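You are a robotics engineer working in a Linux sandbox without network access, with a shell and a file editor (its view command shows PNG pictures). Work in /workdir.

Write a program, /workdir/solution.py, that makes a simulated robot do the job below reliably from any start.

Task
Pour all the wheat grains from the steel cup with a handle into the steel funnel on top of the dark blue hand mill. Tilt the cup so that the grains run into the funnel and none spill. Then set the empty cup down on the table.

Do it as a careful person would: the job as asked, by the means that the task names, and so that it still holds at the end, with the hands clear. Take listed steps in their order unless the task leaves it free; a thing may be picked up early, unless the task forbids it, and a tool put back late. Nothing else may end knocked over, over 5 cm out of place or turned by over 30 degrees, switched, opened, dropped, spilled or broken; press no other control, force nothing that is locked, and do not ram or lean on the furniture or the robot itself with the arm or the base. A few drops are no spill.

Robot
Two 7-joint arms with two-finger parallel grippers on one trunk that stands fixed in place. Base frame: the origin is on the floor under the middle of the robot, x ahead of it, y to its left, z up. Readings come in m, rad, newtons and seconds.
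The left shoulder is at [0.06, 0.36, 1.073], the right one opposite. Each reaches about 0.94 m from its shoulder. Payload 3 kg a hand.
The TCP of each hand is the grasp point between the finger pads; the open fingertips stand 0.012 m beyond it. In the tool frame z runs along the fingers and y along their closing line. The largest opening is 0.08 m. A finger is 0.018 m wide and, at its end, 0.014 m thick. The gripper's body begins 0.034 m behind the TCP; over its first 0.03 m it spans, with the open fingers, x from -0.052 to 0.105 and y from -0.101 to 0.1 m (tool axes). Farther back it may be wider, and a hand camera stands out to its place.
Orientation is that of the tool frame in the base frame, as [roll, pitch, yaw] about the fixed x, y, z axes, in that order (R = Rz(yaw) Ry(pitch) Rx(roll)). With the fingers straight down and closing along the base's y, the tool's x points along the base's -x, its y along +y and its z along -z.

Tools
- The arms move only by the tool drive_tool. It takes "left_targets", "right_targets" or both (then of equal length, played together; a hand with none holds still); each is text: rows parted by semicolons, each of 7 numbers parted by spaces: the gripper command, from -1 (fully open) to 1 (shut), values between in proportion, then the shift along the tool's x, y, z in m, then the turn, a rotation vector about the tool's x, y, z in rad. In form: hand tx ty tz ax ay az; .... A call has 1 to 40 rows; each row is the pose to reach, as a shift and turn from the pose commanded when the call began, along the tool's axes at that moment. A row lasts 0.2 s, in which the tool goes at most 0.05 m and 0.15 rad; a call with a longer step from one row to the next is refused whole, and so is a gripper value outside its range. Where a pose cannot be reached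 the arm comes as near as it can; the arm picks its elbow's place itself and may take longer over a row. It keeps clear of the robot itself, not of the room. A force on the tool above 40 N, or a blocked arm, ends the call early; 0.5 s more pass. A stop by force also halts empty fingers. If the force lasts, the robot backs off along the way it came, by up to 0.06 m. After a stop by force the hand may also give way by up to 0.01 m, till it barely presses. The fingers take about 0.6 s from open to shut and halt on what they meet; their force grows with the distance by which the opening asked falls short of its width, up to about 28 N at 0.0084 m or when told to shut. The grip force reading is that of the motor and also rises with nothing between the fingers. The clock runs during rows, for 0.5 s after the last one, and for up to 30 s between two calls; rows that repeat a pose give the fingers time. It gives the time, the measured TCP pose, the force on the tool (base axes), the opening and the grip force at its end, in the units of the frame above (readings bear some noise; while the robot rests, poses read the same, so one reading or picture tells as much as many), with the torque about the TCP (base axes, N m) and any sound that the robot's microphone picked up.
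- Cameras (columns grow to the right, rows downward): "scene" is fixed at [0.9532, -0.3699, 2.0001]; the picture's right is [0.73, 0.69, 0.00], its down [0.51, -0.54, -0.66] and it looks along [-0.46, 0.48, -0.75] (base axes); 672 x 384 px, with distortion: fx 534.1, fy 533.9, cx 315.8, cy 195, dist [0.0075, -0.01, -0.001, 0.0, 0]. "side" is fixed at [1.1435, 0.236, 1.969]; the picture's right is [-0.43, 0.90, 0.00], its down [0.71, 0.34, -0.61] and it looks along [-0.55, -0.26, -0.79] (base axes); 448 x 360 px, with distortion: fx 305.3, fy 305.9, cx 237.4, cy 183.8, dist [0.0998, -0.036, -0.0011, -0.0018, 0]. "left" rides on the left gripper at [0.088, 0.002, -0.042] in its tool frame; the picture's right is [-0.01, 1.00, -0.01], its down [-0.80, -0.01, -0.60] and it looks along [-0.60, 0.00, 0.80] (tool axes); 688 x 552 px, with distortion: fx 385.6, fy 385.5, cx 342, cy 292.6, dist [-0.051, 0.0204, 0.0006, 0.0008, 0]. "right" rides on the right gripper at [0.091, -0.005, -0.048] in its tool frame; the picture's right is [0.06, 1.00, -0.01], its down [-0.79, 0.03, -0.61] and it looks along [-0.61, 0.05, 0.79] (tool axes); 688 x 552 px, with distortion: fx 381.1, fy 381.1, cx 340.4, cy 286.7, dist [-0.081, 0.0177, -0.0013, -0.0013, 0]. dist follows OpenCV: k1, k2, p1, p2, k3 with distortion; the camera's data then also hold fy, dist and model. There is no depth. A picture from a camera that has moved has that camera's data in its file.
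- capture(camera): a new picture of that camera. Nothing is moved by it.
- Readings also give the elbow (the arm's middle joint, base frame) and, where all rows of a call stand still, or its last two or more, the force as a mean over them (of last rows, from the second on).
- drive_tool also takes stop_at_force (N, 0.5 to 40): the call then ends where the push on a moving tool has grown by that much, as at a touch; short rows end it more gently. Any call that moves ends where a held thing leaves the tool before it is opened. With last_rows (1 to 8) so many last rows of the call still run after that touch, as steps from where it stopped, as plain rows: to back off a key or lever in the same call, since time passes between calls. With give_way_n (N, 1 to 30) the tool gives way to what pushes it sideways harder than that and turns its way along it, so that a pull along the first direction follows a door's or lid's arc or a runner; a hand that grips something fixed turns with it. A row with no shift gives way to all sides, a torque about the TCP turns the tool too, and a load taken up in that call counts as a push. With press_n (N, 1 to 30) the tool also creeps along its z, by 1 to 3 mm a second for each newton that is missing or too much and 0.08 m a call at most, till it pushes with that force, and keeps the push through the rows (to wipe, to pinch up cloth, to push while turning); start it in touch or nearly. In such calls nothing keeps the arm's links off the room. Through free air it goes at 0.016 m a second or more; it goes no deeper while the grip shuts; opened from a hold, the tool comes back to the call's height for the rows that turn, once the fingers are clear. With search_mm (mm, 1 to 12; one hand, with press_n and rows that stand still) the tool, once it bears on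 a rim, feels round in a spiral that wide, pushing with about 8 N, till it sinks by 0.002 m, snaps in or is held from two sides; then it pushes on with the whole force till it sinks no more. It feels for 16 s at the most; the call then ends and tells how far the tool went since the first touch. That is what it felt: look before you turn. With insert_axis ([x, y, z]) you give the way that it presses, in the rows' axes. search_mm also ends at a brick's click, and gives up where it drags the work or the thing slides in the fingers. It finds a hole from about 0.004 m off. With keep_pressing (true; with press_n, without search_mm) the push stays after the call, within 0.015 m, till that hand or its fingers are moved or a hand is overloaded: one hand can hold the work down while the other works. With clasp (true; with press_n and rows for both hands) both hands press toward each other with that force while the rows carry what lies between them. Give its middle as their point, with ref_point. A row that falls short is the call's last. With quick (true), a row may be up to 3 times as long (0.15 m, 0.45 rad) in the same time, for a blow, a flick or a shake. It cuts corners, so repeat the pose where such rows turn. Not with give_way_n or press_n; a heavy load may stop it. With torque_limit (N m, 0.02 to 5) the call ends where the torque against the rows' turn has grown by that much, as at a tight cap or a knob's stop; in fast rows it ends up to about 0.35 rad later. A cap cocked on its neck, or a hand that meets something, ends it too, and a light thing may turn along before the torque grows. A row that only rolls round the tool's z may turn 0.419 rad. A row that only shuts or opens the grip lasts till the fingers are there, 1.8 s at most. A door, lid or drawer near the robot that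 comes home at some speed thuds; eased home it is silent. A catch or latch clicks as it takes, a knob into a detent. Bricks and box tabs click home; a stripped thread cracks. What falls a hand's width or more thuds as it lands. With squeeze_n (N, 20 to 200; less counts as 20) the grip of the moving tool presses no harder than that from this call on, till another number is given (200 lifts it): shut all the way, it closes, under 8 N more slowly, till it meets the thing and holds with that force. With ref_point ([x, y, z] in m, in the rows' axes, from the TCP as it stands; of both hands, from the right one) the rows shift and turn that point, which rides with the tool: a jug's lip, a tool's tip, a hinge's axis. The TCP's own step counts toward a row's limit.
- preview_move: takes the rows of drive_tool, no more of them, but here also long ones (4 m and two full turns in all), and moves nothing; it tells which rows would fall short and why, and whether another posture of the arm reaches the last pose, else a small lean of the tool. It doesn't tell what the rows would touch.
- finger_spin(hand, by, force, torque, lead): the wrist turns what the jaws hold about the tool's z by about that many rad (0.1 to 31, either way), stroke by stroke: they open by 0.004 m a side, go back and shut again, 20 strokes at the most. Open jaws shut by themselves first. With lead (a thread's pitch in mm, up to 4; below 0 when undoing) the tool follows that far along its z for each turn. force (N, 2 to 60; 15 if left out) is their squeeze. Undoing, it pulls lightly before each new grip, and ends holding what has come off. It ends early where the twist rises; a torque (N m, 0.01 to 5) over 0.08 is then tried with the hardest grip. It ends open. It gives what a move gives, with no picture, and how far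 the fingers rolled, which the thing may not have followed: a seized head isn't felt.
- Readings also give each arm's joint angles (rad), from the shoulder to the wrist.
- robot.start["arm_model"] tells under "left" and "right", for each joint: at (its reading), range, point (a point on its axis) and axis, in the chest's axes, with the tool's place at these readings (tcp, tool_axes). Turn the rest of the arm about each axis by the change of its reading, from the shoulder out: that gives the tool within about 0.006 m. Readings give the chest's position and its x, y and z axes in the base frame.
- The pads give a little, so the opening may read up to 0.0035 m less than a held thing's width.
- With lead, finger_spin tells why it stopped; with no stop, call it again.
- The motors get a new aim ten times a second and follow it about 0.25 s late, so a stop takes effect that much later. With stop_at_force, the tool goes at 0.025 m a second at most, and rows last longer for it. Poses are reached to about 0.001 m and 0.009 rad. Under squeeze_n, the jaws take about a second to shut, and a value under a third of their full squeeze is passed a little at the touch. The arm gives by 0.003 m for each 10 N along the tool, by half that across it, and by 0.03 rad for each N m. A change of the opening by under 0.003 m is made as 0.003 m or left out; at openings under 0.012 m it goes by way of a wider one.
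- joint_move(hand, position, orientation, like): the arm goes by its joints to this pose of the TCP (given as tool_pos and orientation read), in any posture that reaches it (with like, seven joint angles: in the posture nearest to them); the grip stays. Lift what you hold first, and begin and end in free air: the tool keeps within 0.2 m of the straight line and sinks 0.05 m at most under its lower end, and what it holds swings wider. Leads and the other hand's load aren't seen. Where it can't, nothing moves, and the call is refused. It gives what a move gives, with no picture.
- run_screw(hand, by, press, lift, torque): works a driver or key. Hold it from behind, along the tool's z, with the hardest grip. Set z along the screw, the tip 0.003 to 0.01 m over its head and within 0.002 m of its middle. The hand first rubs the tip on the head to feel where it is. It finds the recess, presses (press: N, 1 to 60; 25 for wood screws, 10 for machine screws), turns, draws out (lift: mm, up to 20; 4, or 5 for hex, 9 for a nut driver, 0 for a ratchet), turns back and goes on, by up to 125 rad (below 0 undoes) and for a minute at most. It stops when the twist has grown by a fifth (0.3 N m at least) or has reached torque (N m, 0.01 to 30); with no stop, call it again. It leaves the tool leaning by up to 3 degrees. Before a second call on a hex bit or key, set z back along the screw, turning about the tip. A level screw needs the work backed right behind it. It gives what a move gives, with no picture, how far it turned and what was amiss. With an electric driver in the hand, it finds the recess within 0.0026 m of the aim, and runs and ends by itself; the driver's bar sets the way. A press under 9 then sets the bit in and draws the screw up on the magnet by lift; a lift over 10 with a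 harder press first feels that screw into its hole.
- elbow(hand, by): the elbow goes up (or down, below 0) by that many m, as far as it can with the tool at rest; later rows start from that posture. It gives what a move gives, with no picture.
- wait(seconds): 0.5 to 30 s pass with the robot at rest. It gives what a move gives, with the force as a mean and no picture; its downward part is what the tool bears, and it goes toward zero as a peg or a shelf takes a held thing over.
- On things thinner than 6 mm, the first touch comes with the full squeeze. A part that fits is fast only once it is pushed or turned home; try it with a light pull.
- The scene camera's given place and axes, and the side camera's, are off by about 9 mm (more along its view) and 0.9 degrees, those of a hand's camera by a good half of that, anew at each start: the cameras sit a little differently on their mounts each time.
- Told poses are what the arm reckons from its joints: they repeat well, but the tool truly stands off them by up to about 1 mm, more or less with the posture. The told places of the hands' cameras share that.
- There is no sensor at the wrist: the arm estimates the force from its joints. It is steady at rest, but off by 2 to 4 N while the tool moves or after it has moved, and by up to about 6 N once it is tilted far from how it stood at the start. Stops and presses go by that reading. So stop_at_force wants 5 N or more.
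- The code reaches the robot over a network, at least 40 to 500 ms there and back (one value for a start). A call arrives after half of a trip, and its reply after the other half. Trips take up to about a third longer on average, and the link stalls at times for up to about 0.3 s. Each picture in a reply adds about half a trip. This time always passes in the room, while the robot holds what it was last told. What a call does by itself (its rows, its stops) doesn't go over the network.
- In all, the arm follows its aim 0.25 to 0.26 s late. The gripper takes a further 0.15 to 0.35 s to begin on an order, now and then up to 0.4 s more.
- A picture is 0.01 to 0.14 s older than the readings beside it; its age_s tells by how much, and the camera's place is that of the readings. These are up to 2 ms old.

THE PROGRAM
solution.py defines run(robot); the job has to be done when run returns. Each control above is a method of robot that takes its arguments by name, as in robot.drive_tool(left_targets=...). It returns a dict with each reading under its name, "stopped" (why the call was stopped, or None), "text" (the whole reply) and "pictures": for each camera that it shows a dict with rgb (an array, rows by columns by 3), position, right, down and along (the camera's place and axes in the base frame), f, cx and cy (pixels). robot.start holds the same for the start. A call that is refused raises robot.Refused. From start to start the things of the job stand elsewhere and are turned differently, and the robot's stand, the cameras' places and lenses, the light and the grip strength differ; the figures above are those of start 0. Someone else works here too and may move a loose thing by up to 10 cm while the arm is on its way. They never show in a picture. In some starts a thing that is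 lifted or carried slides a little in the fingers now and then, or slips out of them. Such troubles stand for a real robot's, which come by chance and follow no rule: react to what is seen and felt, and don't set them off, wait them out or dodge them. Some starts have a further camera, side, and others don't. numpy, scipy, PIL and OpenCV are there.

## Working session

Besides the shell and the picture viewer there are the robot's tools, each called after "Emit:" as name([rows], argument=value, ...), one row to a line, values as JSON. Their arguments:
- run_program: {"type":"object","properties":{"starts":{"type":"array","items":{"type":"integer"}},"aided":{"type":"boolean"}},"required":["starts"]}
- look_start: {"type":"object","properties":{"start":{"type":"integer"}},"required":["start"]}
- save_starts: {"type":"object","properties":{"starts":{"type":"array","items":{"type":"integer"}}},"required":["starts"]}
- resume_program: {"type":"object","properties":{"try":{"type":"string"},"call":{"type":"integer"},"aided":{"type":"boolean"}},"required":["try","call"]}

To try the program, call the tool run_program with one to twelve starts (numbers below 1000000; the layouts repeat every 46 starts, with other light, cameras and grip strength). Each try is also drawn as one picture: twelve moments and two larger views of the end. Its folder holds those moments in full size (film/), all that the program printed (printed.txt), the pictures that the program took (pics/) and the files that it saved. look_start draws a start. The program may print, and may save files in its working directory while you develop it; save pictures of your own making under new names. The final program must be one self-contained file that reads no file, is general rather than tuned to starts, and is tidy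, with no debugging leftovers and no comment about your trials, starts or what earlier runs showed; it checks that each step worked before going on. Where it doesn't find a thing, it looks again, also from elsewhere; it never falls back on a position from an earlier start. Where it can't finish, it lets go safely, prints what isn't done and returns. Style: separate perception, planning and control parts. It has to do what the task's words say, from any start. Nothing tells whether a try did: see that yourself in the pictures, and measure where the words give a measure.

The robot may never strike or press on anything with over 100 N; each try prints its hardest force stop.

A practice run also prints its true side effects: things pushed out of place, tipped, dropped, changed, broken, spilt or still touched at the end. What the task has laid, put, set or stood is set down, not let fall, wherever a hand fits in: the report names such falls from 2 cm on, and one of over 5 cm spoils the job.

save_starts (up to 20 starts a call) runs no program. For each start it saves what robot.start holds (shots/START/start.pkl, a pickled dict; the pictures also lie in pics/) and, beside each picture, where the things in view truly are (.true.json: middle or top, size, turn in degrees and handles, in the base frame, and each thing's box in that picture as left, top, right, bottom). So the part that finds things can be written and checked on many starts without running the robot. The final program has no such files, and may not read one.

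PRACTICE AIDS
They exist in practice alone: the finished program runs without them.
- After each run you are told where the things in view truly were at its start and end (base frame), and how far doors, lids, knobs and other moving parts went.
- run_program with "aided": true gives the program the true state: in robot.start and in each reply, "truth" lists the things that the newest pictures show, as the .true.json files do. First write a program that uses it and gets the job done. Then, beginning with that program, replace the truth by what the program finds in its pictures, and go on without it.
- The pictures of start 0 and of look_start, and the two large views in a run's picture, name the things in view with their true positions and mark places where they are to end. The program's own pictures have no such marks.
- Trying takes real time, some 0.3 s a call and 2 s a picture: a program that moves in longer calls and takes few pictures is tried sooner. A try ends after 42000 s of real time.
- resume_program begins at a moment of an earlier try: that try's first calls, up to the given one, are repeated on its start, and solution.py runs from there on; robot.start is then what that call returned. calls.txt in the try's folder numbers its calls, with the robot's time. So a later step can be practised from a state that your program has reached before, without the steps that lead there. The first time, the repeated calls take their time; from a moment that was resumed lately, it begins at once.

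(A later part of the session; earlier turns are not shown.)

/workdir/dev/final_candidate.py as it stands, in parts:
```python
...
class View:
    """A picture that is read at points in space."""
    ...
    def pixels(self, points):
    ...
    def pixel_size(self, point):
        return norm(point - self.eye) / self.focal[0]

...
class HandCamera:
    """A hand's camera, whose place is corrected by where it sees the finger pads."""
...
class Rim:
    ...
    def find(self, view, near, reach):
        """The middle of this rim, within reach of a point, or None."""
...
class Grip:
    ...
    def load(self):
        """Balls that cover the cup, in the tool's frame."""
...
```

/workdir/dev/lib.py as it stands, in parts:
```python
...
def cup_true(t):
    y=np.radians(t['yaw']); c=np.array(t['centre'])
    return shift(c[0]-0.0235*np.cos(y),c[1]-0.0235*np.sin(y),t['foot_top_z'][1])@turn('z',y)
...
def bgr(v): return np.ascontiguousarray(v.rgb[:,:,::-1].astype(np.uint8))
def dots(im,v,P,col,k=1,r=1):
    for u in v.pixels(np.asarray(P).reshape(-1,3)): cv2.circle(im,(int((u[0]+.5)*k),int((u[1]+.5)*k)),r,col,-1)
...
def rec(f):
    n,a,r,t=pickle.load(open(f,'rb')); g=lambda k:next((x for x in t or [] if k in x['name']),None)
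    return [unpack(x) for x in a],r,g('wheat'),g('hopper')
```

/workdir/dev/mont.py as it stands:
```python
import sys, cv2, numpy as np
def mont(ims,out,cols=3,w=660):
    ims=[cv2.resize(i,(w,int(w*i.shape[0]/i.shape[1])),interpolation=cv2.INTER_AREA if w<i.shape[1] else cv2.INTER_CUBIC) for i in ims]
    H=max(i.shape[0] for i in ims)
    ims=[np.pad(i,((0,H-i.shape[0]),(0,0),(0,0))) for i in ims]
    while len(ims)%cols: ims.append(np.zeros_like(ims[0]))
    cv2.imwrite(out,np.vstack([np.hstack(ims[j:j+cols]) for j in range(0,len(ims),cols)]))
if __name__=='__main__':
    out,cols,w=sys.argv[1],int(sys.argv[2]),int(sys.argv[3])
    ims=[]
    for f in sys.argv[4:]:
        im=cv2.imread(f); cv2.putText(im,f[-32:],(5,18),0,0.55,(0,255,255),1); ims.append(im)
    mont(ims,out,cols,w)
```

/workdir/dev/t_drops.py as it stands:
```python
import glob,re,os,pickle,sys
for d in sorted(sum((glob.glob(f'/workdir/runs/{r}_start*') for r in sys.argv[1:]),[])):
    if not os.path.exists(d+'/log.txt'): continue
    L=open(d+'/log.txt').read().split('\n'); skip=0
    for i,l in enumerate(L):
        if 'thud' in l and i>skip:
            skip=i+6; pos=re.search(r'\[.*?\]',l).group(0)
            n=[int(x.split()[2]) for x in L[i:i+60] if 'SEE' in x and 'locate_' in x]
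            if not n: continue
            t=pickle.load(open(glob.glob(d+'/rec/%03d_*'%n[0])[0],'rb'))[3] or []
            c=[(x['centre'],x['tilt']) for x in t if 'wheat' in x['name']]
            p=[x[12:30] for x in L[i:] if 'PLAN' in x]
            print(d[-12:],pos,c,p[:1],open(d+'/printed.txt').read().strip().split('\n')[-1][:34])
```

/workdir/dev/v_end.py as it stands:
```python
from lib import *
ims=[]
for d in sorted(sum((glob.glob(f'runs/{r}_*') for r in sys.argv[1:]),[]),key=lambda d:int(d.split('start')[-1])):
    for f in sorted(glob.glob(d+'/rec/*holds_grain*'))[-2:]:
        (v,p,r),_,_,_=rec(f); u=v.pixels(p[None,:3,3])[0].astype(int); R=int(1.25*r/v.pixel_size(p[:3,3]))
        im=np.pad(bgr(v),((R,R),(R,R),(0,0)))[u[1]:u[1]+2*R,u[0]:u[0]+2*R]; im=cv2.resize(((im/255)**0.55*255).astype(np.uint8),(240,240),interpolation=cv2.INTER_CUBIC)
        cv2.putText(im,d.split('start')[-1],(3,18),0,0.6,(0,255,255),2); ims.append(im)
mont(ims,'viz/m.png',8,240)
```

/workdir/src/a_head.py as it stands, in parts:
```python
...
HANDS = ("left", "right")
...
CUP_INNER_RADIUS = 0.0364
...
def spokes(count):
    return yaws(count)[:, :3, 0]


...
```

Emit:
run_program(starts=[139,140,141,142,143,144,145,146,147,148,149,150], aided=true)

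```text
start 139: the program ran to its end; ended at 221 s after 126 calls; force stops 0; side effects: none; picture: runs/030_start139/film.png
truly, at the start (base frame, m): cup of wheat middle [0.784, 0.361, 0.899], turned -145.0 degrees; grain mill's hopper middle [0.706, -0.183, 1.175], turned -6.0 degrees
truly, at the end (base frame, m): cup of wheat middle [0.472, -0.006, 0.899], turned -60.0 degrees; grain mill's hopper middle [0.706, -0.183, 1.175], turned -6.0 degrees
truly, parts that move: grain mill crank turns from 0 (shut) to 360 (open) degrees: 0 at the start, 0 to 0 on the way, 0 at the end; burr screw turns from 0 (shut) to 90 (open) degrees: 0 at the start, 0 to 0 on the way, 0 at the end; kitchen scale tare button slides from 0 (shut) to 2 (open) mm: -0 at the start, -0 to -0 on the way, -0 at the end; grain mill crank grip turns from 0 (shut) to 360 (open) degrees: 0 at the start, 0 to 0 on the way, 0 at the end
Gripping anew, because the cup has slid toward the fingertips.
The wheat is in the funnel and the empty cup stands on the table.

start 140: the program ran to its end; ended at 137 s after 62 calls; force stops 0; side effects: none; picture: runs/030_start140/film.png
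truly, at the start (base frame, m): cup of wheat middle [0.619, 0.157, 0.897], turned -86.0 degrees; grain mill's hopper middle [0.67, -0.147, 1.172], turned 1.0 degrees
truly, at the end (base frame, m): cup of wheat middle [0.619, 0.158, 0.897], turned -85.0 degrees; grain mill's hopper middle [0.67, -0.147, 1.172], turned 1.0 degrees
truly, parts that move: grain mill crank turns from 0 (shut) to 360 (open) degrees: 0 at the start, 0 to 0 on the way, 0 at the end; burr screw turns from 0 (shut) to 90 (open) degrees: 0 at the start, 0 to 0 on the way, 0 at the end; kitchen scale tare button slides from 0 (shut) to 2 (open) mm: -0 at the start, -0 to -0 on the way, -0 at the end; grain mill crank grip turns from 0 (shut) to 360 (open) degrees: 0 at the start, 0 to 0 on the way, 0 at the end
The wheat is in the funnel and the empty cup stands on the table.

start 141: the program ran to its end; ended at 174 s after 88 calls; force stops 0; side effects: none; picture: runs/030_start141/film.png
truly, at the start (base frame, m): cup of wheat middle [0.683, 0.232, 0.908], turned 67.0 degrees; grain mill's hopper middle [0.753, -0.345, 1.183], turned 3.0 degrees
truly, at the end (base frame, m): cup of wheat middle [0.465, 0.222, 0.908], turned 90.0 degrees; grain mill's hopper middle [0.753, -0.345, 1.183], turned 3.0 degrees
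truly, parts that move: grain mill crank turns from 0 (shut) to 360 (open) degrees: 0 at the start, 0 to 0 on the way, 0 at the end; burr screw turns from 0 (shut) to 90 (open) degrees: 0 at the start, 0 to 0 on the way, 0 at the end; kitchen scale tare button slides from 0 (shut) to 2 (open) mm: -0 at the start, -0 to -0 on the way, -0 at the end; table right north drawer slides from 0 (shut) to 288 (open) mm: 0 at the start, 0 to 0 on the way, 0 at the end; grain mill crank grip turns from 0 (shut) to 360 (open) degrees: 0 at the start, 0 to 0 on the way, 0 at the end
The wheat is in the funnel and the empty cup stands on the table.

start 142: the program ran to its end; ended at 203 s after 90 calls; force stops 0; side effects: none; picture: runs/030_start142/film.png
truly, at the start (base frame, m): cup of wheat middle [0.775, 0.228, 0.893], turned -15.0 degrees; grain mill's hopper middle [0.61, -0.265, 1.168], turned -41.0 degrees
truly, at the end (base frame, m): cup of wheat middle [0.763, -0.026, 0.893], turned -120.0 degrees; grain mill's hopper middle [0.61, -0.265, 1.168], turned -41.0 degrees
truly, parts that move: grain mill crank turns from 0 (shut) to 360 (open) degrees: 0 at the start, 0 to 0 on the way, 0 at the end; burr screw turns from 0 (shut) to 90 (open) degrees: 0 at the start, 0 to 0 on the way, 0 at the end; kitchen scale tare button slides from 0 (shut) to 2 (open) mm: -0 at the start, -0 to -0 on the way, -0 at the end; grain mill crank grip turns from 0 (shut) to 360 (open) degrees: 0 at the start, 0 to 0 on the way, 0 at the end; table left south drawer slides from 0 (shut) to 288 (open) mm: 0 at the start, 0 to 0 on the way, 0 at the end
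The wheat is in the funnel and the empty cup stands on the table.

start 143: the program ran to its end; ended at 194 s after 94 calls; force stops 0; side effects: none; picture: runs/030_start143/film.png
truly, at the start (base frame, m): cup of wheat middle [0.704, 0.084, 0.904], turned -44.0 degrees; grain mill's hopper middle [0.735, -0.132, 1.179], turned 1.0 degrees
truly, at the end (base frame, m): cup of wheat middle [0.498, 0.326, 0.904], turned -31.0 degrees; grain mill's hopper middle [0.735, -0.132, 1.179], turned 1.0 degrees
truly, parts that move: grain mill crank turns from 0 (shut) to 360 (open) degrees: 0 at the start, 0 to 0 on the way, 0 at the end; burr screw turns from 0 (shut) to 90 (open) degrees: 0 at the start, 0 to 0 on the way, 0 at the end; grain mill crank grip turns from 0 (shut) to 360 (open) degrees: 0 at the start, 0 to 0 on the way, 0 at the end; kitchen scale tare button slides from 0 (shut) to 2 (open) mm: -0 at the start, -0 to -0 on the way, -0 at the end; table left south drawer slides from 0 (shut) to 288 (open) mm: 0 at the start, 0 to 0 on the way, 0 at the end
The wheat is in the funnel and the empty cup stands on the table.

start 144: the program ran to its end; ended at 232 s after 96 calls; force stops 0; side effects: none; picture: runs/030_start144/film.png
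truly, at the start (base frame, m): cup of wheat middle [0.864, 0.299, 0.899], turned -62.0 degrees; grain mill's hopper middle [0.717, -0.139, 1.174], turned 5.0 degrees
truly, at the end (base frame, m): cup of wheat middle [0.672, 0.104, 0.899], turned -90.0 degrees; grain mill's hopper middle [0.717, -0.139, 1.174], turned 5.0 degrees
truly, parts that move: grain mill crank turns from 0 (shut) to 360 (open) degrees: 0 at the start, 0 to 0 on the way, 0 at the end; burr screw turns from 0 (shut) to 90 (open) degrees: 0 at the start, 0 to 0 on the way, 0 at the end; kitchen scale tare button slides from 0 (shut) to 2 (open) mm: -0 at the start, -0 to -0 on the way, -0 at the end; grain mill crank grip turns from 0 (shut) to 360 (open) degrees: 0 at the start, 0 to 0 on the way, 0 at the end
The wheat is in the funnel and the empty cup stands on the table.

start 145: the program ran to its end; ended at 210 s after 120 calls; force stops 0; side effects: none; picture: runs/030_start145/film.png
truly, at the start (base frame, m): cup of wheat middle [0.793, 0.36, 0.911], turned -66.0 degrees; grain mill's hopper middle [0.715, -0.257, 1.186], turned -5.0 degrees
truly, at the end (base frame, m): cup of wheat middle [0.634, -0.068, 0.911], turned -122.0 degrees; grain mill's hopper middle [0.715, -0.257, 1.186], turned -5.0 degrees
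truly, parts that move: grain mill crank turns from 0 (shut) to 360 (open) degrees: 0 at the start, 0 to 0 on the way, 0 at the end; burr screw turns from 0 (shut) to 90 (open) degrees: 0 at the start, 0 to 0 on the way, 0 at the end; kitchen scale tare button slides from 0 (shut) to 2 (open) mm: -0 at the start, -0 to -0 on the way, -0 at the end; grain mill crank grip turns from 0 (shut) to 360 (open) degrees: 0 at the start, 0 to 0 on the way, 0 at the end
Gripping anew, because the cup has slid toward the fingertips.
The wheat is in the funnel and the empty cup stands on the table.

start 146: the program ran to its end; ended at 163 s after 82 calls; force stops 0; side effects: none; picture: runs/030_start146/film.png
truly, at the start (base frame, m): cup of wheat middle [0.675, 0.248, 0.899], turned 76.0 degrees; grain mill's hopper middle [0.667, -0.213, 1.174], turned 5.0 degrees
truly, at the end (base frame, m): cup of wheat middle [0.378, 0.213, 0.899], turned 118.0 degrees; grain mill's hopper middle [0.667, -0.213, 1.174], turned 5.0 degrees
truly, parts that move: grain mill crank turns from 0 (shut) to 360 (open) degrees: 0 at the start, 0 to 0 on the way, 0 at the end; burr screw turns from 0 (shut) to 90 (open) degrees: 0 at the start, 0 to 0 on the way, 0 at the end; kitchen scale tare button slides from 0 (shut) to 2 (open) mm: -0 at the start, -0 to -0 on the way, -0 at the end; grain mill crank grip turns from 0 (shut) to 360 (open) degrees: 0 at the start, 0 to 0 on the way, 0 at the end; table right north drawer slides from 0 (shut) to 288 (open) mm: 0 at the start, 0 to 0 on the way, 0 at the end
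While setting the cup down: the cup has slipped out of the fingers.
The wheat is in the funnel and the empty cup stands on the table.

start 147: the program ran to its end; ended at 183 s after 89 calls; force stops 0; side effects: none; picture: runs/030_start147/film.png
truly, at the start (base frame, m): cup of wheat middle [0.694, 0.121, 0.893], turned 9.0 degrees; grain mill's hopper middle [0.666, -0.1, 1.168], turned 5.0 degrees
truly, at the end (base frame, m): cup of wheat middle [0.369, 0.245, 0.893], turned -91.0 degrees; grain mill's hopper middle [0.666, -0.1, 1.168], turned 5.0 degrees
truly, parts that move: grain mill crank turns from 0 (shut) to 360 (open) degrees: 0 at the start, 0 to 0 on the way, 0 at the end; burr screw turns from 0 (shut) to 90 (open) degrees: 0 at the start, 0 to 0 on the way, 0 at the end; kitchen scale tare button slides from 0 (shut) to 2 (open) mm: -0 at the start, -0 to -0 on the way, -0 at the end; grain mill crank grip turns from 0 (shut) to 360 (open) degrees: 0 at the start, 0 to 0 on the way, 0 at the end; table left south drawer slides from 0 (shut) to 288 (open) mm: 0 at the start, 0 to 0 on the way, 0 at the end
The wheat is in the funnel and the empty cup stands on the table.

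start 148: the program ran to its end; ended at 366 s after 168 calls; force stops 0; side effects: none; picture: runs/030_start148/film.png
truly, at the start (base frame, m): cup of wheat middle [0.819, -0.043, 0.901], turned -175.0 degrees; grain mill's hopper middle [0.691, -0.177, 1.176], turned -6.0 degrees
truly, at the end (base frame, m): cup of wheat middle [0.453, 0.269, 0.901], turned 76.0 degrees; grain mill's hopper middle [0.691, -0.177, 1.176], turned -6.0 degrees
truly, parts that move: grain mill crank turns from 0 (shut) to 360 (open) degrees: 0 at the start, -5.3 to 0 on the way, -5.3 at the end; burr screw turns from 0 (shut) to 90 (open) degrees: 0 at the start, 0 to 0 on the way, 0 at the end; grain mill crank grip turns from 0 (shut) to 360 (open) degrees: 0 at the start, 0 to 0.1 on the way, 0.1 at the end; kitchen scale tare button slides from 0 (shut) to 2 (open) mm: -0 at the start, -0 to -0 on the way, -0 at the end; table left south drawer slides from 0 (shut) to 288 (open) mm: 0 at the start, 0 to 0 on the way, 0 at the end
Gripping anew, because the cup has slid toward the fingertips.
While setting the cup down: the cup has slipped out of the fingers.
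The wheat is in the funnel and the empty cup stands on the table.

start 149: the program ran to its end; ended at 114 s after 61 calls; force stops 0; side effects: none; picture: runs/030_start149/film.png
truly, at the start (base frame, m): cup of wheat middle [0.372, 0.157, 0.902], turned -156.0 degrees; grain mill's hopper middle [0.661, -0.25, 1.177], turned 4.0 degrees
truly, at the end (base frame, m): cup of wheat middle [0.373, 0.158, 0.902], turned -155.0 degrees; grain mill's hopper middle [0.661, -0.25, 1.177], turned 4.0 degrees
truly, parts that move: burr screw turns from 0 (shut) to 90 (open) degrees: 0 at the start, 0 to 0 on the way, 0 at the end; grain mill crank turns from 0 (shut) to 360 (open) degrees: 0 at the start, 0 to 0 on the way, 0 at the end; kitchen scale tare button slides from 0 (shut) to 2 (open) mm: -0 at the start, -0 to -0 on the way, -0 at the end; grain mill crank grip turns from 0 (shut) to 360 (open) degrees: 0 at the start, 0 to 0 on the way, 0 at the end
The wheat is in the funnel and the empty cup stands on the table.

start 150: the program ran to its end; ended at 253 s after 119 calls; force stops 0; side effects: none; picture: runs/030_start150/film.png
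truly, at the start (base frame, m): cup of wheat middle [0.657, 0.144, 0.907], turned 118.0 degrees; grain mill's hopper middle [0.651, -0.207, 1.182], turned -6.0 degrees
truly, at the end (base frame, m): cup of wheat middle [0.448, 0.25, 0.907], turned 94.0 degrees; grain mill's hopper middle [0.651, -0.207, 1.182], turned -6.0 degrees
truly, parts that move: grain mill crank turns from 0 (shut) to 360 (open) degrees: 0 at the start, 0 to 0 on the way, 0 at the end; burr screw turns from 0 (shut) to 90 (open) degrees: 0 at the start, 0 to 0 on the way, 0 at the end; kitchen scale tare button slides from 0 (shut) to 2 (open) mm: -0 at the start, -0 to -0 on the way, -0 at the end; grain mill crank grip turns from 0 (shut) to 360 (open) degrees: 0 at the start, 0 to 0 on the way, 0 at the end
Gripping anew, because the cup has slid toward the fingertips.
The wheat is in the funnel and the empty cup stands on the table.
```

```bash
cd /workdir && python3 dev/digest.py 030; python3 dev/t_drops.py 030; dev/py dev/v_end.py 030
```

```text
== 030_start139 Gripping anew, because the cup has slid toward the fingertips. OK  F[-3.7  0.9 -1. ]
   left ease 1.00 cost 0.38 side -1 pitch 79 ang 236 spot [0.46  0.016 0.941] :: g2.8 28 20 20 21 21 20
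   left ease 1.00 cost 0.38 side -1 pitch 79 ang 236 spot [0.46  0.016 0.941] :: g3.2 28 27 27 g2.8 20 19 20
   right ease 1.00 cost 0.07 side -1 pitch 79 ang 200 POUR :: g2.8 27 27 27 26 27 27 26 27 27 27 27
   min room 0.016
== 030_start140 OK  F[-0.6  2.7  5.7]
   right ease 1.00 cost 0.09 side -1 pitch 79 ang 200 POUR :: g3.0 28 29 27 27 28 28 28 27 28 29 28
   min room 0.017
== 030_start141 OK  F[-0.9  0.  -0.3]
   left ease 1.00 cost 0.36 side -1 pitch 79 ang 128 spot [0.46 0.2  0.95] :: g2.9 28 22 22 21 21 21
   right ease 1.00 cost 0.15 side -1 pitch 79 ang 200 POUR :: g2.9 29 29 27 28 27 29 g2.7 27 28 29 29 29
   min room 0.016
== 030_start142 OK  F[ 1.4  0.5 -0.7]
   left ease 1.00 cost 0.58 side -1 pitch 79 ang 200 spot [ 0.776 -0.004  0.934] :: g2.9 27 27 27 26 28 27
   right ease 1.00 cost 0.34 side -1 pitch 62 ang 200 POUR :: g3.1 20 21 g2.9 18 18 19 18 18 g2.7 18 18 17 18
   min room 0.018
== 030_start143 OK  F[-0.8 -0.3 -1.5]
   left ease 1.00 cost 0.38 side 1 pitch 70 ang 200 spot [0.476 0.34  0.944] :: g3.0 23 23 23 23 23 22
   right ease 1.00 cost 0.09 side -1 pitch 79 ang 200 POUR :: g2.7 27 28 28 28 27 28 28 30 28 28 28
   min room 0.016
== 030_start144 OK  F[-3.3 -1.4 -2.5]
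   left ease 1.00 cost 0.30 side -1 pitch 79 ang 164 spot [0.672 0.124 0.939] :: g3.0 28 28 28 29 29 28
   right ease 1.00 cost 0.08 side -1 pitch 79 ang 200 POUR :: g2.6 25 25 24 24 g3.0 24 g2.6 24 24 25 24 24 25
   min room 0.018
== 030_start145 Gripping anew, because the cup has slid toward the fingertips. OK  F[-1.3 -1.4 -0.5]
   left ease 1.00 cost 0.29 side 1 pitch 79 ang 128 spot [ 0.644 -0.048  0.952] :: g2.9 28 28 27 27 27 27
   right ease 1.00 cost 0.08 side -1 pitch 79 ang 200 POUR :: g2.9 26 21 22 22 22 22
   right ease 1.00 cost 0.08 side -1 pitch 79 ang 200 POUR :: g2.9 26 26 26 29 24 25 25 26 26 26 26
   min room 0.018
== 030_start146 While setting the cup down: the cup has slipped out of the fingers. OK  F[-0.8  0.4 -0.4]
   left ease 1.00 cost 0.46 side -1 pitch 62 ang 128 spot [0.368 0.244 0.941] :: g3.2 18 g3.1 15 15 14 14 14
   right ease 1.00 cost 0.11 side -1 pitch 79 ang 200 POUR :: g3.1 27 27 g2.9 26 27 24 26 27 27 STOP  'stopped in row 24 (right hand): the held thing left the tool; the commanded pose is now  CANTREACH
   min room 0.017
== 030_start147 OK  F[2.2 0.3 0.3]
   left ease 1.00 cost 0.46 side 1 pitch 62 ang 200 spot [0.376 0.268 0.935] :: g3.2 19(+3°#11) 20(+4°#12) 20(+4°#13) 19(-3°#14) 18(-3°#15) 20
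   right ease 1.00 cost 0.09 side -1 pitch 79 ang 200 POUR :: g2.9 28 28 28 28 27 29 28 29 29 29 28
   min room 0.018
== 030_start148 Gripping anew, because the cup has slid toward the fingertips. While setting the cup down: the cup has slipped out of the fingers. OK  F[ 2.4 -0.1 -0.3]
   left ease 1.00 cost 0.66 side -1 pitch 54 ang 236 spot [0.48  0.296 0.943] :: g3.4 12 12 12 13 13 13
   right ease 0.97 cost 0.09 side -1 pitch 79 ang 200 POUR :: g2.8 27 g11.6 24 g2.8 22 22 24 24 24
   right ease 0.97 cost 0.09 side -1 pitch 79 ang 200 POUR :: g2.8 28 28 28 28 27 28 28 28 STOP  'stopped in row 7 (right hand): the held thing left the tool; the commanded pose is now t
      54 fallen_cup tilt 85.7 true 85 err [0. 0. 1.]
   right ease 1.00 cost 0.06 side 1 pitch 79 ang 250 spot [0.448 0.244 0.943] ::
      55 cup_again tilt 85.5 true 85 err [-1. -0. 1.]
      56 cup_again tilt 85.9 true 85 err [-1. 0. 1.] g4.8 30 g3.8 29 29 g2.8 29 30 29
   min room 0.016
== 030_start149 OK  F[-1.2 -0.6  0.9]
   right ease 1.00 cost 0.09 side -1 pitch 79 ang 200 POUR :: g2.9 26 26 26 27 26 26 26 26 26 27 27 yawerr 6#28
   min room 0.017
== 030_start150 Gripping anew, because the cup has slid toward the fingertips. OK  F[-0.2  0.6  0.3]
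   left ease 1.00 cost 0.34 side 1 pitch 79 ang 128 spot [0.448 0.228 0.949] :: g2.9 27 28 27 27 27 g2.7 28
   right ease 1.00 cost 0.12 side -1 pitch 79 ang 200 POUR :: g2.9 27 g2.7 21 21 g2.9 22 21 g2.7 21
   right ease 1.00 cost 0.12 side -1 pitch 79 ang 200 POUR :: g3.1 27 27 27 27 g2.9 27 28 28 27 27 27 27
   min room 0.017
030_start146 [0.408 0.212 1.027] [([0.378, 0.213, 0.899], 0)] [] The wheat is in the funnel and the
030_start148 [ 0.54  -0.173  1.22 ] [([0.526, -0.307, 0.885], 85)] ['right ease 1.00 co'] The wheat is in the funnel and the
```

View /workdir/viz/m.png

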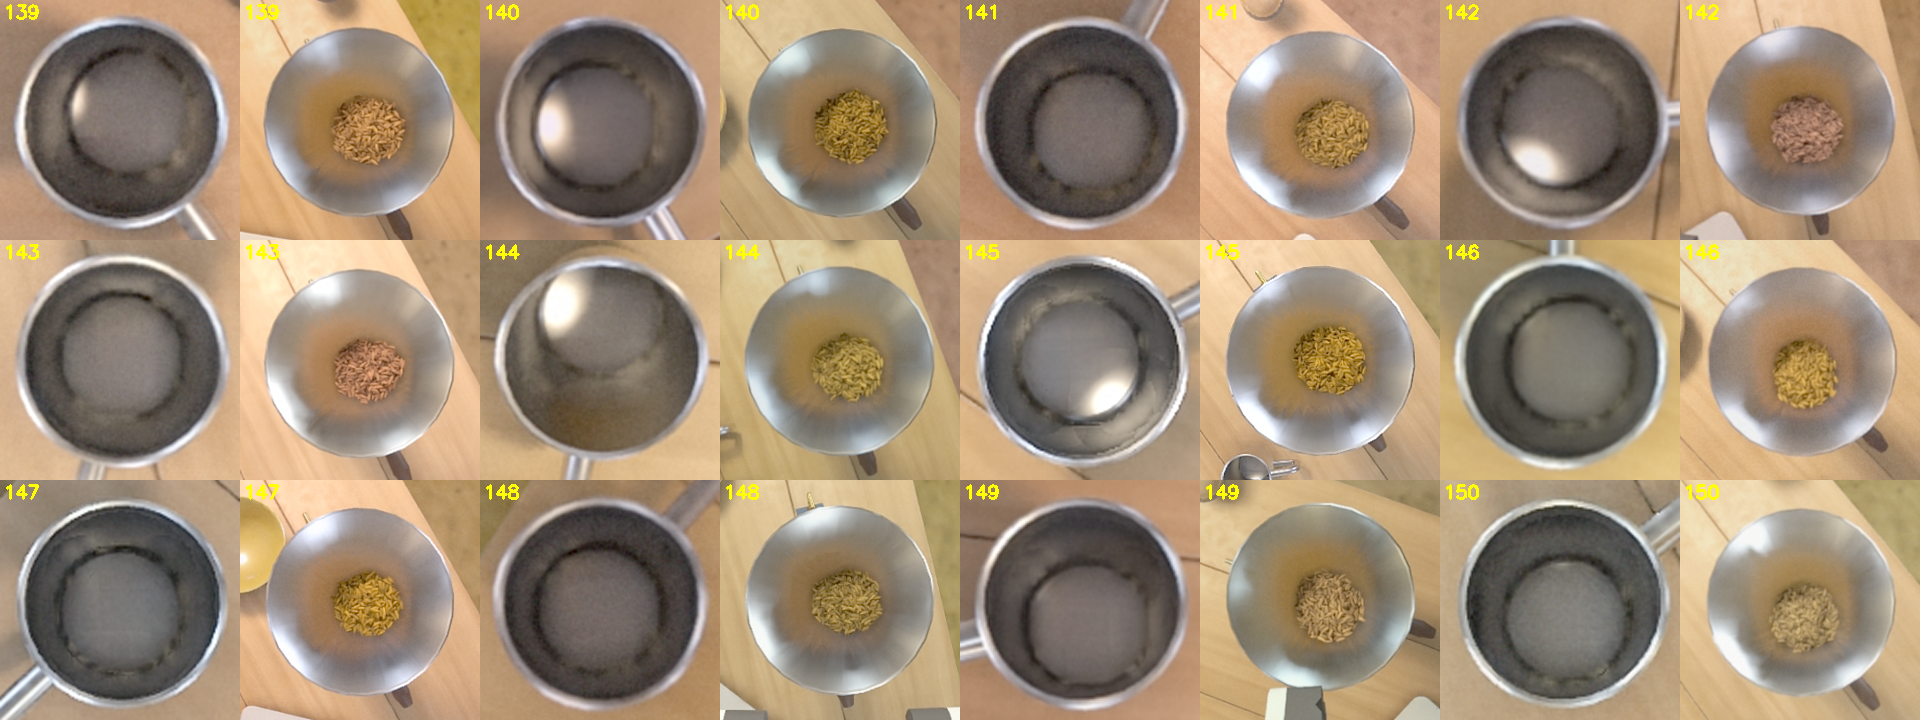

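Emit:
run_program(starts=[151,152,153,154,155,156,157,158,159,160,161,162], aided=true)

```text
start 151: the program ran to its end; ended at 428 s after 166 calls; force stops 0; side effects: wheat cup tipped; picture: runs/031_start151/film.png
truly, at the start (base frame, m): cup of wheat middle [0.75, 0.215, 0.899], turned 120.0 degrees; grain mill's hopper middle [0.728, -0.211, 1.174], turned 3.0 degrees
truly, at the end (base frame, m): grain mill's hopper middle [0.728, -0.211, 1.174], turned 3.0 degrees
truly, parts that move: grain mill crank turns from 0 (shut) to 360 (open) degrees: 0 at the start, 0 to 0 on the way, -0 at the end; kitchen scale tare button slides from 0 (shut) to 2 (open) mm: -0 at the start, -0 to -0 on the way, -0 at the end; grain mill crank grip turns from 0 (shut) to 360 (open) degrees: 0 at the start, 0 to 5.8 on the way, 5.8 at the end; burr screw turns from 0 (shut) to 90 (open) degrees: 0 at the start, 0 to 0 on the way, 0 at the end
While setting the cup down: the cup has slipped out of the fingers.
Not done: the cup was not found on the table. The cup has been poured.

start 152: the program ran to its end; ended at 230 s after 118 calls; force stops 0; side effects: none; picture: runs/031_start152/film.png
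truly, at the start (base frame, m): cup of wheat middle [0.519, 0.458, 0.893], turned 130.0 degrees; grain mill's hopper middle [0.673, -0.18, 1.168], turned -4.0 degrees
truly, at the end (base frame, m): cup of wheat middle [0.425, 0.269, 0.893], turned 93.0 degrees; grain mill's hopper middle [0.673, -0.18, 1.168], turned -4.0 degrees
truly, parts that move: grain mill crank turns from 0 (shut) to 360 (open) degrees: 0 at the start, 0 to 0 on the way, 0 at the end; burr screw turns from 0 (shut) to 90 (open) degrees: 0 at the start, 0 to 0 on the way, 0 at the end; kitchen scale tare button slides from 0 (shut) to 2 (open) mm: -0 at the start, -0 to -0 on the way, -0 at the end; grain mill crank grip turns from 0 (shut) to 360 (open) degrees: 0 at the start, 0 to 0 on the way, 0 at the end
Gripping anew, because the cup has slid toward the fingertips.
The wheat is in the funnel and the empty cup stands on the table.

start 153: the program ran to its end; ended at 193 s after 88 calls; force stops 0; side effects: none; picture: runs/031_start153/film.png
truly, at the start (base frame, m): cup of wheat middle [0.489, 0.533, 0.902], turned 52.0 degrees; grain mill's hopper middle [0.7, -0.087, 1.177], turned 3.0 degrees; grain mill crank middle [0.614, -0.091, 1.027], turned to 0.0 degrees (shut 0.0, open 360.0)
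truly, at the end (base frame, m): cup of wheat middle [0.403, 0.272, 0.902], turned -90.0 degrees; grain mill's hopper middle [0.7, -0.087, 1.177], turned 3.0 degrees
truly, parts that move: grain mill crank turns from 0 (shut) to 360 (open) degrees: 0 at the start, 0 to 0 on the way, 0 at the end; burr screw turns from 0 (shut) to 90 (open) degrees: 0 at the start, 0 to 0 on the way, 0 at the end; kitchen scale tare button slides from 0 (shut) to 2 (open) mm: -0 at the start, -0 to -0 on the way, -0 at the end; grain mill crank grip turns from 0 (shut) to 360 (open) degrees: 0 at the start, 0 to 0 on the way, 0 at the end
The wheat is in the funnel and the empty cup stands on the table.

start 154: the program ran to its end; ended at 187 s after 89 calls; force stops 0; side effects: none; picture: runs/031_start154/film.png
truly, at the start (base frame, m): cup of wheat middle [0.597, 0.386, 0.895], turned -97.0 degrees; grain mill's hopper middle [0.643, -0.243, 1.17], turned -4.0 degrees
truly, at the end (base frame, m): cup of wheat middle [0.447, 0.3, 0.895], turned 60.0 degrees; grain mill's hopper middle [0.643, -0.243, 1.17], turned -4.0 degrees
truly, parts that move: grain mill crank turns from 0 (shut) to 360 (open) degrees: 0 at the start, 0 to 0 on the way, 0 at the end; burr screw turns from 0 (shut) to 90 (open) degrees: 0 at the start, 0 to 0 on the way, 0 at the end; kitchen scale tare button slides from 0 (shut) to 2 (open) mm: -0 at the start, -0 to -0 on the way, -0 at the end; table right north drawer slides from 0 (shut) to 288 (open) mm: 0 at the start, 0 to 0 on the way, 0 at the end; grain mill crank grip turns from 0 (shut) to 360 (open) degrees: 0 at the start, 0 to 0 on the way, 0 at the end
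The wheat is in the funnel and the empty cup stands on the table.

start 155: the program ran to its end; ended at 181 s after 95 calls; force stops 0; side effects: none; picture: runs/031_start155/film.png
truly, at the start (base frame, m): cup of wheat middle [0.818, -0.056, 0.905], turned -65.0 degrees; grain mill's hopper middle [0.637, -0.264, 1.18], turned -6.0 degrees
truly, at the end (base frame, m): cup of wheat middle [0.632, 0.034, 0.905], turned -60.0 degrees; grain mill's hopper middle [0.637, -0.264, 1.18], turned -6.0 degrees
truly, parts that move: grain mill crank turns from 0 (shut) to 360 (open) degrees: 0 at the start, 0 to 0 on the way, 0 at the end; burr screw turns from 0 (shut) to 90 (open) degrees: 0 at the start, 0 to 0 on the way, 0 at the end; grain mill crank grip turns from 0 (shut) to 360 (open) degrees: 0 at the start, 0 to 0 on the way, 0 at the end; kitchen scale tare button slides from 0 (shut) to 2 (open) mm: -0 at the start, -0 to -0 on the way, -0 at the end
The wheat is in the funnel and the empty cup stands on the table.

start 156: the program ran to its end; ended at 188 s after 89 calls; force stops 0; side effects: none; picture: runs/031_start156/film.png
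truly, at the start (base frame, m): cup of wheat middle [0.728, 0.267, 0.894], turned 126.0 degrees; grain mill's hopper middle [0.693, -0.185, 1.169], turned -2.0 degrees
truly, at the end (base frame, m): cup of wheat middle [0.419, 0.024, 0.894], turned 121.0 degrees; grain mill's hopper middle [0.693, -0.185, 1.169], turned -2.0 degrees
truly, parts that move: grain mill crank turns from 0 (shut) to 360 (open) degrees: 0 at the start, 0 to 0 on the way, 0 at the end; burr screw turns from 0 (shut) to 90 (open) degrees: 0 at the start, 0 to 0 on the way, 0 at the end; kitchen scale tare button slides from 0 (shut) to 2 (open) mm: -0 at the start, -0 to -0 on the way, -0 at the end; grain mill crank grip turns from 0 (shut) to 360 (open) degrees: 0 at the start, 0 to 0 on the way, 0 at the end
The wheat is in the funnel and the empty cup stands on the table.

start 157: the program ran to its end; ended at 197 s after 95 calls; force stops 0; side effects: none; picture: runs/031_start157/film.png
truly, at the start (base frame, m): cup of wheat middle [0.606, 0.301, 0.902], turned 153.0 degrees; grain mill's hopper middle [0.664, -0.156, 1.177], turned -4.0 degrees
truly, at the end (base frame, m): cup of wheat middle [0.443, 0.252, 0.902], turned 33.0 degrees; grain mill's hopper middle [0.664, -0.156, 1.177], turned -4.0 degrees
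truly, parts that move: grain mill crank turns from 0 (shut) to 360 (open) degrees: 0 at the start, 0 to 0 on the way, 0 at the end; burr screw turns from 0 (shut) to 90 (open) degrees: 0 at the start, 0 to 0 on the way, 0 at the end; kitchen scale tare button slides from 0 (shut) to 2 (open) mm: -0 at the start, -0 to -0 on the way, -0 at the end; grain mill crank grip turns from 0 (shut) to 360 (open) degrees: 0 at the start, 0 to 0 on the way, 0 at the end
The wheat is in the funnel and the empty cup stands on the table.

start 158: the program ran to its end; ended at 204 s after 97 calls; force stops 0; side effects: none; picture: runs/031_start158/film.png
truly, at the start (base frame, m): cup of wheat middle [0.77, 0.167, 0.901], turned -92.0 degrees; grain mill's hopper middle [0.733, -0.075, 1.176], turned 3.0 degrees
truly, at the end (base frame, m): cup of wheat middle [0.636, 0.099, 0.901], turned -120.0 degrees; grain mill's hopper middle [0.733, -0.075, 1.176], turned 3.0 degrees
truly, parts that move: grain mill crank turns from 0 (shut) to 360 (open) degrees: 0 at the start, 0 to 0 on the way, 0 at the end; burr screw turns from 0 (shut) to 90 (open) degrees: 0 at the start, 0 to 0 on the way, 0 at the end; grain mill crank grip turns from 0 (shut) to 360 (open) degrees: 0 at the start, 0 to 0 on the way, 0 at the end; kitchen scale tare button slides from 0 (shut) to 2 (open) mm: -0 at the start, -0 to -0 on the way, -0 at the end; table left south drawer slides from 0 (shut) to 288 (open) mm: 0 at the start, 0 to 0 on the way, 0 at the end
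The wheat is in the funnel and the empty cup stands on the table.

start 159: the program ran to its end; ended at 231 s after 122 calls; force stops 0; side effects: none; picture: runs/031_start159/film.png
truly, at the start (base frame, m): cup of wheat middle [0.692, 0.379, 0.907], turned 115.0 degrees; grain mill's hopper middle [0.677, -0.178, 1.182], turned 0.0 degrees
truly, at the end (base frame, m): cup of wheat middle [0.437, 0.32, 0.907], turned 60.0 degrees; grain mill's hopper middle [0.677, -0.178, 1.182], turned 0.0 degrees
truly, parts that move: grain mill crank turns from 0 (shut) to 360 (open) degrees: 0 at the start, 0 to 0 on the way, 0 at the end; burr screw turns from 0 (shut) to 90 (open) degrees: 0 at the start, 0 to 0 on the way, 0 at the end; kitchen scale tare button slides from 0 (shut) to 2 (open) mm: -0 at the start, -0 to -0 on the way, -0 at the end; grain mill crank grip turns from 0 (shut) to 360 (open) degrees: 0 at the start, 0 to 0 on the way, 0 at the end; table right north drawer slides from 0 (shut) to 288 (open) mm: 0 at the start, 0 to 0 on the way, 0 at the end
Gripping anew, because the cup has slid toward the fingertips.
The wheat is in the funnel and the empty cup stands on the table.

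start 160: the program ran to its end; ended at 194 s after 91 calls; force stops 0; side effects: none; picture: runs/031_start160/film.png
truly, at the start (base frame, m): cup of wheat middle [0.545, 0.347, 0.899], turned 81.0 degrees; grain mill's hopper middle [0.73, -0.154, 1.175], turned 0.0 degrees
truly, at the end (base frame, m): cup of wheat middle [0.471, -0.075, 0.899], turned -61.0 degrees; grain mill's hopper middle [0.73, -0.154, 1.175], turned 0.0 degrees
truly, parts that move: grain mill crank turns from 0 (shut) to 360 (open) degrees: 0 at the start, 0 to 0 on the way, 0 at the end; burr screw turns from 0 (shut) to 90 (open) degrees: 0 at the start, 0 to 0 on the way, 0 at the end; kitchen scale tare button slides from 0 (shut) to 2 (open) mm: -0 at the start, -0 to -0 on the way, -0 at the end; grain mill crank grip turns from 0 (shut) to 360 (open) degrees: 0 at the start, 0 to 0 on the way, 0 at the end; table right north drawer slides from 0 (shut) to 288 (open) mm: 0 at the start, 0 to 0 on the way, 0 at the end
The wheat is in the funnel and the empty cup stands on the table.

start 161: the program ran to its end; ended at 181 s after 96 calls; force stops 0; side effects: none; picture: runs/031_start161/film.png
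truly, at the start (base frame, m): cup of wheat middle [0.748, 0.383, 0.896], turned -37.0 degrees; grain mill's hopper middle [0.711, -0.083, 1.171], turned 4.0 degrees
truly, at the end (base frame, m): cup of wheat middle [0.644, 0.15, 0.896], turned -60.0 degrees; grain mill's hopper middle [0.711, -0.083, 1.171], turned 4.0 degrees
truly, parts that move: grain mill crank turns from 0 (shut) to 360 (open) degrees: 0 at the start, 0 to 0 on the way, 0 at the end; burr screw turns from 0 (shut) to 90 (open) degrees: 0 at the start, 0 to 0 on the way, 0 at the end; kitchen scale tare button slides from 0 (shut) to 2 (open) mm: -0 at the start, -0 to -0 on the way, -0 at the end; grain mill crank grip turns from 0 (shut) to 360 (open) degrees: 0 at the start, 0 to 0 on the way, 0 at the end; table left south drawer slides from 0 (shut) to 288 (open) mm: 0 at the start, 0 to 0 on the way, 0 at the end
The wheat is in the funnel and the empty cup stands on the table.

start 162: the program ran to its end; ended at 101 s after 50 calls; force stops 0; side effects: none; picture: runs/031_start162/film.png
truly, at the start (base frame, m): cup of wheat middle [0.694, 0.148, 0.901], turned -138.0 degrees; grain mill's hopper middle [0.686, -0.086, 1.176], turned 1.0 degrees
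truly, at the end (base frame, m): cup of wheat middle [0.694, 0.148, 0.901], turned -138.0 degrees; grain mill's hopper middle [0.686, -0.086, 1.176], turned 1.0 degrees
truly, parts that move: grain mill crank turns from 0 (shut) to 360 (open) degrees: 0 at the start, 0 to 0 on the way, 0 at the end; burr screw turns from 0 (shut) to 90 (open) degrees: 0 at the start, 0 to 0 on the way, 0 at the end; grain mill crank grip turns from 0 (shut) to 360 (open) degrees: 0 at the start, 0 to 0 on the way, 0 at the end; kitchen scale tare button slides from 0 (shut) to 2 (open) mm: -0 at the start, -0 to -0 on the way, -0 at the end
Looking again, because the cup is no longer where it was seen.
Looking again, because the cup is no longer where it was seen.
Not done: the cup is no longer where it was seen. The cup has not been poured.
```

```bash
cd /workdir && grep -h "SEE\|PLAN" runs/031_start162/log.txt | grep -v bare_ | cut -c1-150; python3 dev/t_drops.py 031; grep -B2 -m1 "left the tool" runs/031_start151/log.txt | cut -c1-120
```

```text
  12.9 SEE 1 find [ 0.688 -0.086  1.223] funnel err [1.5 0.4 1. ]
  18.9 SEE 3 locate_cups [array([0.695, 0.147, 0.944]), array([0.593, 0.213, 0.944])] true ([0.694, 0.148, 0.901], 0)
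  18.9 SEE 4 locate_newcomers [] true ([0.694, 0.148, 0.901], 0)
  25.4 SEE 5 find [0.72  0.147 0.973] cup err [  8.8 -17.   29. ]
  25.4 SEE 6 cup_pose yaw -137 true -138.0
  25.4 PLAN left ease 1.00 cost 0.20 side 1 pitch 70 ang 92 spot [0.396 0.484 0.944]
  34.2 SEE 7 find [0.707 0.141 0.969] cup err [ -4.5 -22.8  25.2]
  34.2 SEE 8 cup_again NONE
  41.6 SEE 10 locate_cups [array([0.695, 0.147, 0.944]), array([0.593, 0.21 , 0.944])] true ([0.694, 0.148, 0.901], 0)
  41.6 SEE 11 locate_newcomers [] true ([0.694, 0.148, 0.901], 0)
  48.2 SEE 12 find [0.72  0.147 0.973] cup err [  8.8 -16.9  29. ]
  48.2 SEE 13 cup_pose yaw -137 true -138.0
  48.2 PLAN left ease 0.56 cost 0.15 side -1 pitch 79 ang 200 spot [0.404 0.464 0.944]
  66.4 SEE 14 find [0.739 0.169 0.962] cup err [27.9  5.4 17.8]
  66.4 SEE 15 cup_again NONE
  76.7 SEE 17 locate_cups [array([0.695, 0.147, 0.944]), array([0.593, 0.213, 0.944])] true ([0.694, 0.148, 0.901], 0)
  76.7 SEE 18 locate_newcomers [] true ([0.694, 0.148, 0.901], 0)
  84.7 SEE 19 find [0.72  0.147 0.973] cup err [  8.5 -17.2  29. ]
  84.7 SEE 20 cup_pose yaw -137 true -138.0
  84.7 PLAN left ease 1.00 cost 0.60 side 1 pitch 70 ang 92 spot [0.404 0.404 0.944]
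  93.3 SEE 21 find [0.707 0.141 0.969] cup err [ -4.3 -23.   25.2]
  93.3 SEE 22 cup_again NONE
031_start151 [ 0.552 -0.147  1.229] [([0.598, -0.214, 0.024], 85)] [] Not done: the cup was not found on
 143.4 drive r [ 0.582 -0.276  1.296] q [ 0.13 -0.17  0.06  1.73 -0.1   1.43 -2.95]  room 0.100 gap 0.0029 F [ 2.  1. -1
 143.4 SEE 33 cup_in_hand tilt 0.3 true 0 err [1. 1. 1.] rot [-0.2 -0.1 -0. ] pos [-31.1 -12.8 -28.5]
 146.4 drive r [ 0.552 -0.147  1.229] q [ 0.23 -0.16  0.21  1.87 -0.13  1.31 -2.63]  room 0.058 gap 0.0 F [-0. -3.  0.] 
```

```bash
cd /workdir && cat > dev/v_rim.py <<'EOF'
from lib import *
ims=[]
for f in sys.argv[1:]:
    a,r,c,h=rec(glob.glob(f)[0]); v=a[1]; m=a[0].find(*a[1:]); t=cup_true(c)[:3,3]
    u=v.pixels(t[None])[0].astype(int); R=int(0.06/v.pixel_size(t)); k=6
    im=cv2.resize(bgr(v),None,fx=k,fy=k,interpolation=cv2.INTER_CUBIC)
    if m is not None: dots(im,v,m+CUP_INNER_RADIUS*spokes(36),(0,0,255),k,3)
    dots(im,v,t+CUP_INNER_RADIUS*spokes(36),(0,255,0),k,3)
    ims.append(cv2.resize(im[max(0,(u[1]-R)*k):(u[1]+R)*k,max(0,(u[0]-R)*k):(u[0]+R)*k],(450,450)))
cv2.imwrite('viz/rim162.png',np.hstack(ims))
EOF
dev/py dev/v_rim.py 'runs/031_start162/rec/005*' 'runs/031_start162/rec/007*' 'runs/031_start162/rec/014*'; cat dev/t_eval.py | head -30
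```

```text
from lib import *
np.set_printoptions(precision=1,suppress=True,linewidth=200)
what=sys.argv[1]
for f in sorted(sum((glob.glob(f'/workdir/runs/{r}*/rec/*_{"find" if what in("funnel","cup") else what}.pkl') for r in sys.argv[2:]),[])):
    a,r,c,h=rec(f); tag=f.split('/')[3]+':'+f.split('/')[-1][:3]
    if what=='funnel' and a[0].radius>0.05 and h:
        n=a[0].find(*a[1:]); print(tag,None if n is None else (n-[*h['centre'][:2],h['foot_top_z'][1]])*1000)
    if what=='cup' and a[0].radius<0.05 and c:
        n=a[0].find(*a[1:]); print(tag,'dist %.2f'%norm(a[1].eye-a[2]),None if n is None else (n-cup_true(c)[:3,3])*1000)
    if what=='cup_in_hand' and c:
        n=cup_in_hand(*a)
        print(tag,'true tilt',c['tilt'],None if n is None else 'tilt err %.1f centre err %s tool in cup %s'%(tilt_of(a[1]@n)/DEG-c['tilt'],(place(a[1]@n,[[0.0235,0,-0.0425]])[0]-c['centre'])*1000,inv(n)[:3,3]*1000))
```

View /workdir/viz/rim162.png

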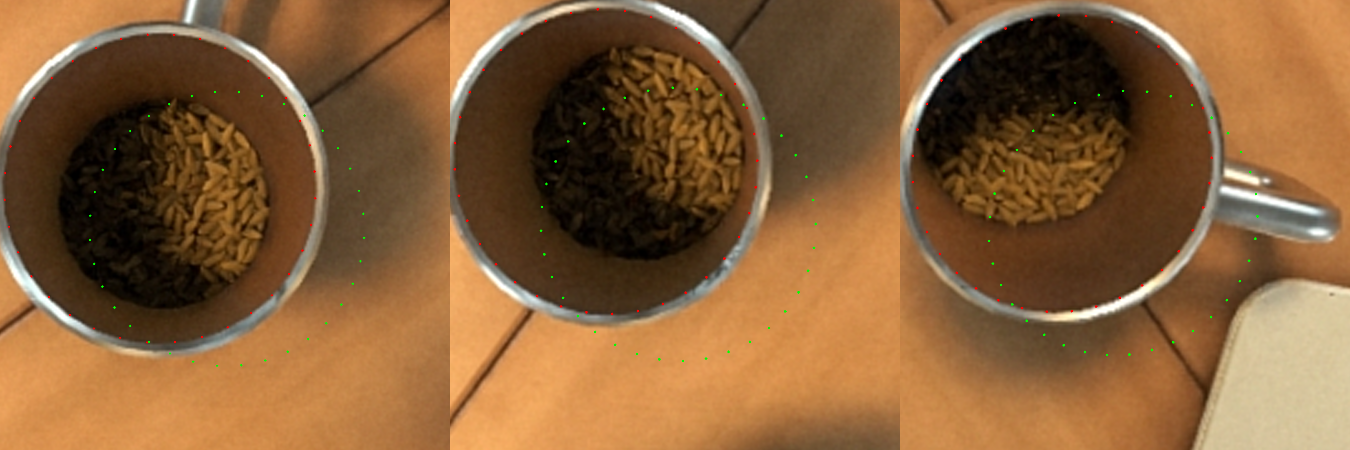

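Emit:
save_starts(starts=[162])

```text
shots/162: start.pkl, pics/000_scene.true.json, pics/000_right.true.json, pics/000_left.true.json, pics/000_side.true.json
```

```bash
cd /workdir && cat > dev/t_cal.py <<'EOF'
from lib import *
np.set_printoptions(precision=1,suppress=True,linewidth=200)
E=[]
for i in sorted(map(int,os.listdir('shots'))):
    s=pickle.load(open(f'shots/{i}/start.pkl','rb'))
    for n in HANDS:
        c=HandCamera(s,n); e=(c.mount-c.told)[:3,3]*1000; E.append(e)
        if norm(e)>17 or norm(e)==0: print(i,n,e)
E=np.array(E); print(len(E),'mean',E.mean(0),'\ncov',np.cov(E[norm(E,axis=1)<25].T))
s=pickle.load(open('shots/162/start.pkl','rb')); ims=[]
for n in HANDS:
    c=HandCamera(s,n); p=s['pictures'][n]; im=bgr(View(p))
    P=[[0.007,sd*0.0503,z] for sd in (-1,1) for z in np.linspace(-0.0055,0.011,12)]+[[0.007,sd*(0.04+y),0.0112] for sd in (-1,1) for y in np.linspace(0.003,0.013,6)]
    dots(im,View(p,c.mount),P,(0,0,255)); dots(im,View(p,c.told),P,(0,255,0)); ims.append(im[250:])
cv2.imwrite('viz/cal162.png',np.hstack(ims))
EOF
dev/py dev/t_cal.py
```

```text
16 right [  7.3  -2.5 -17.8]
21 right [ 12.    1.8 -14.8]
162 left [ 21.  -16.2 -17.8]
70 mean [-0.5 -1.1 -0.5] 
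cov [[ 24.1  -1.1 -20.5]
 [ -1.1   6.9   2.9]
 [-20.5   2.9  35. ]]
```

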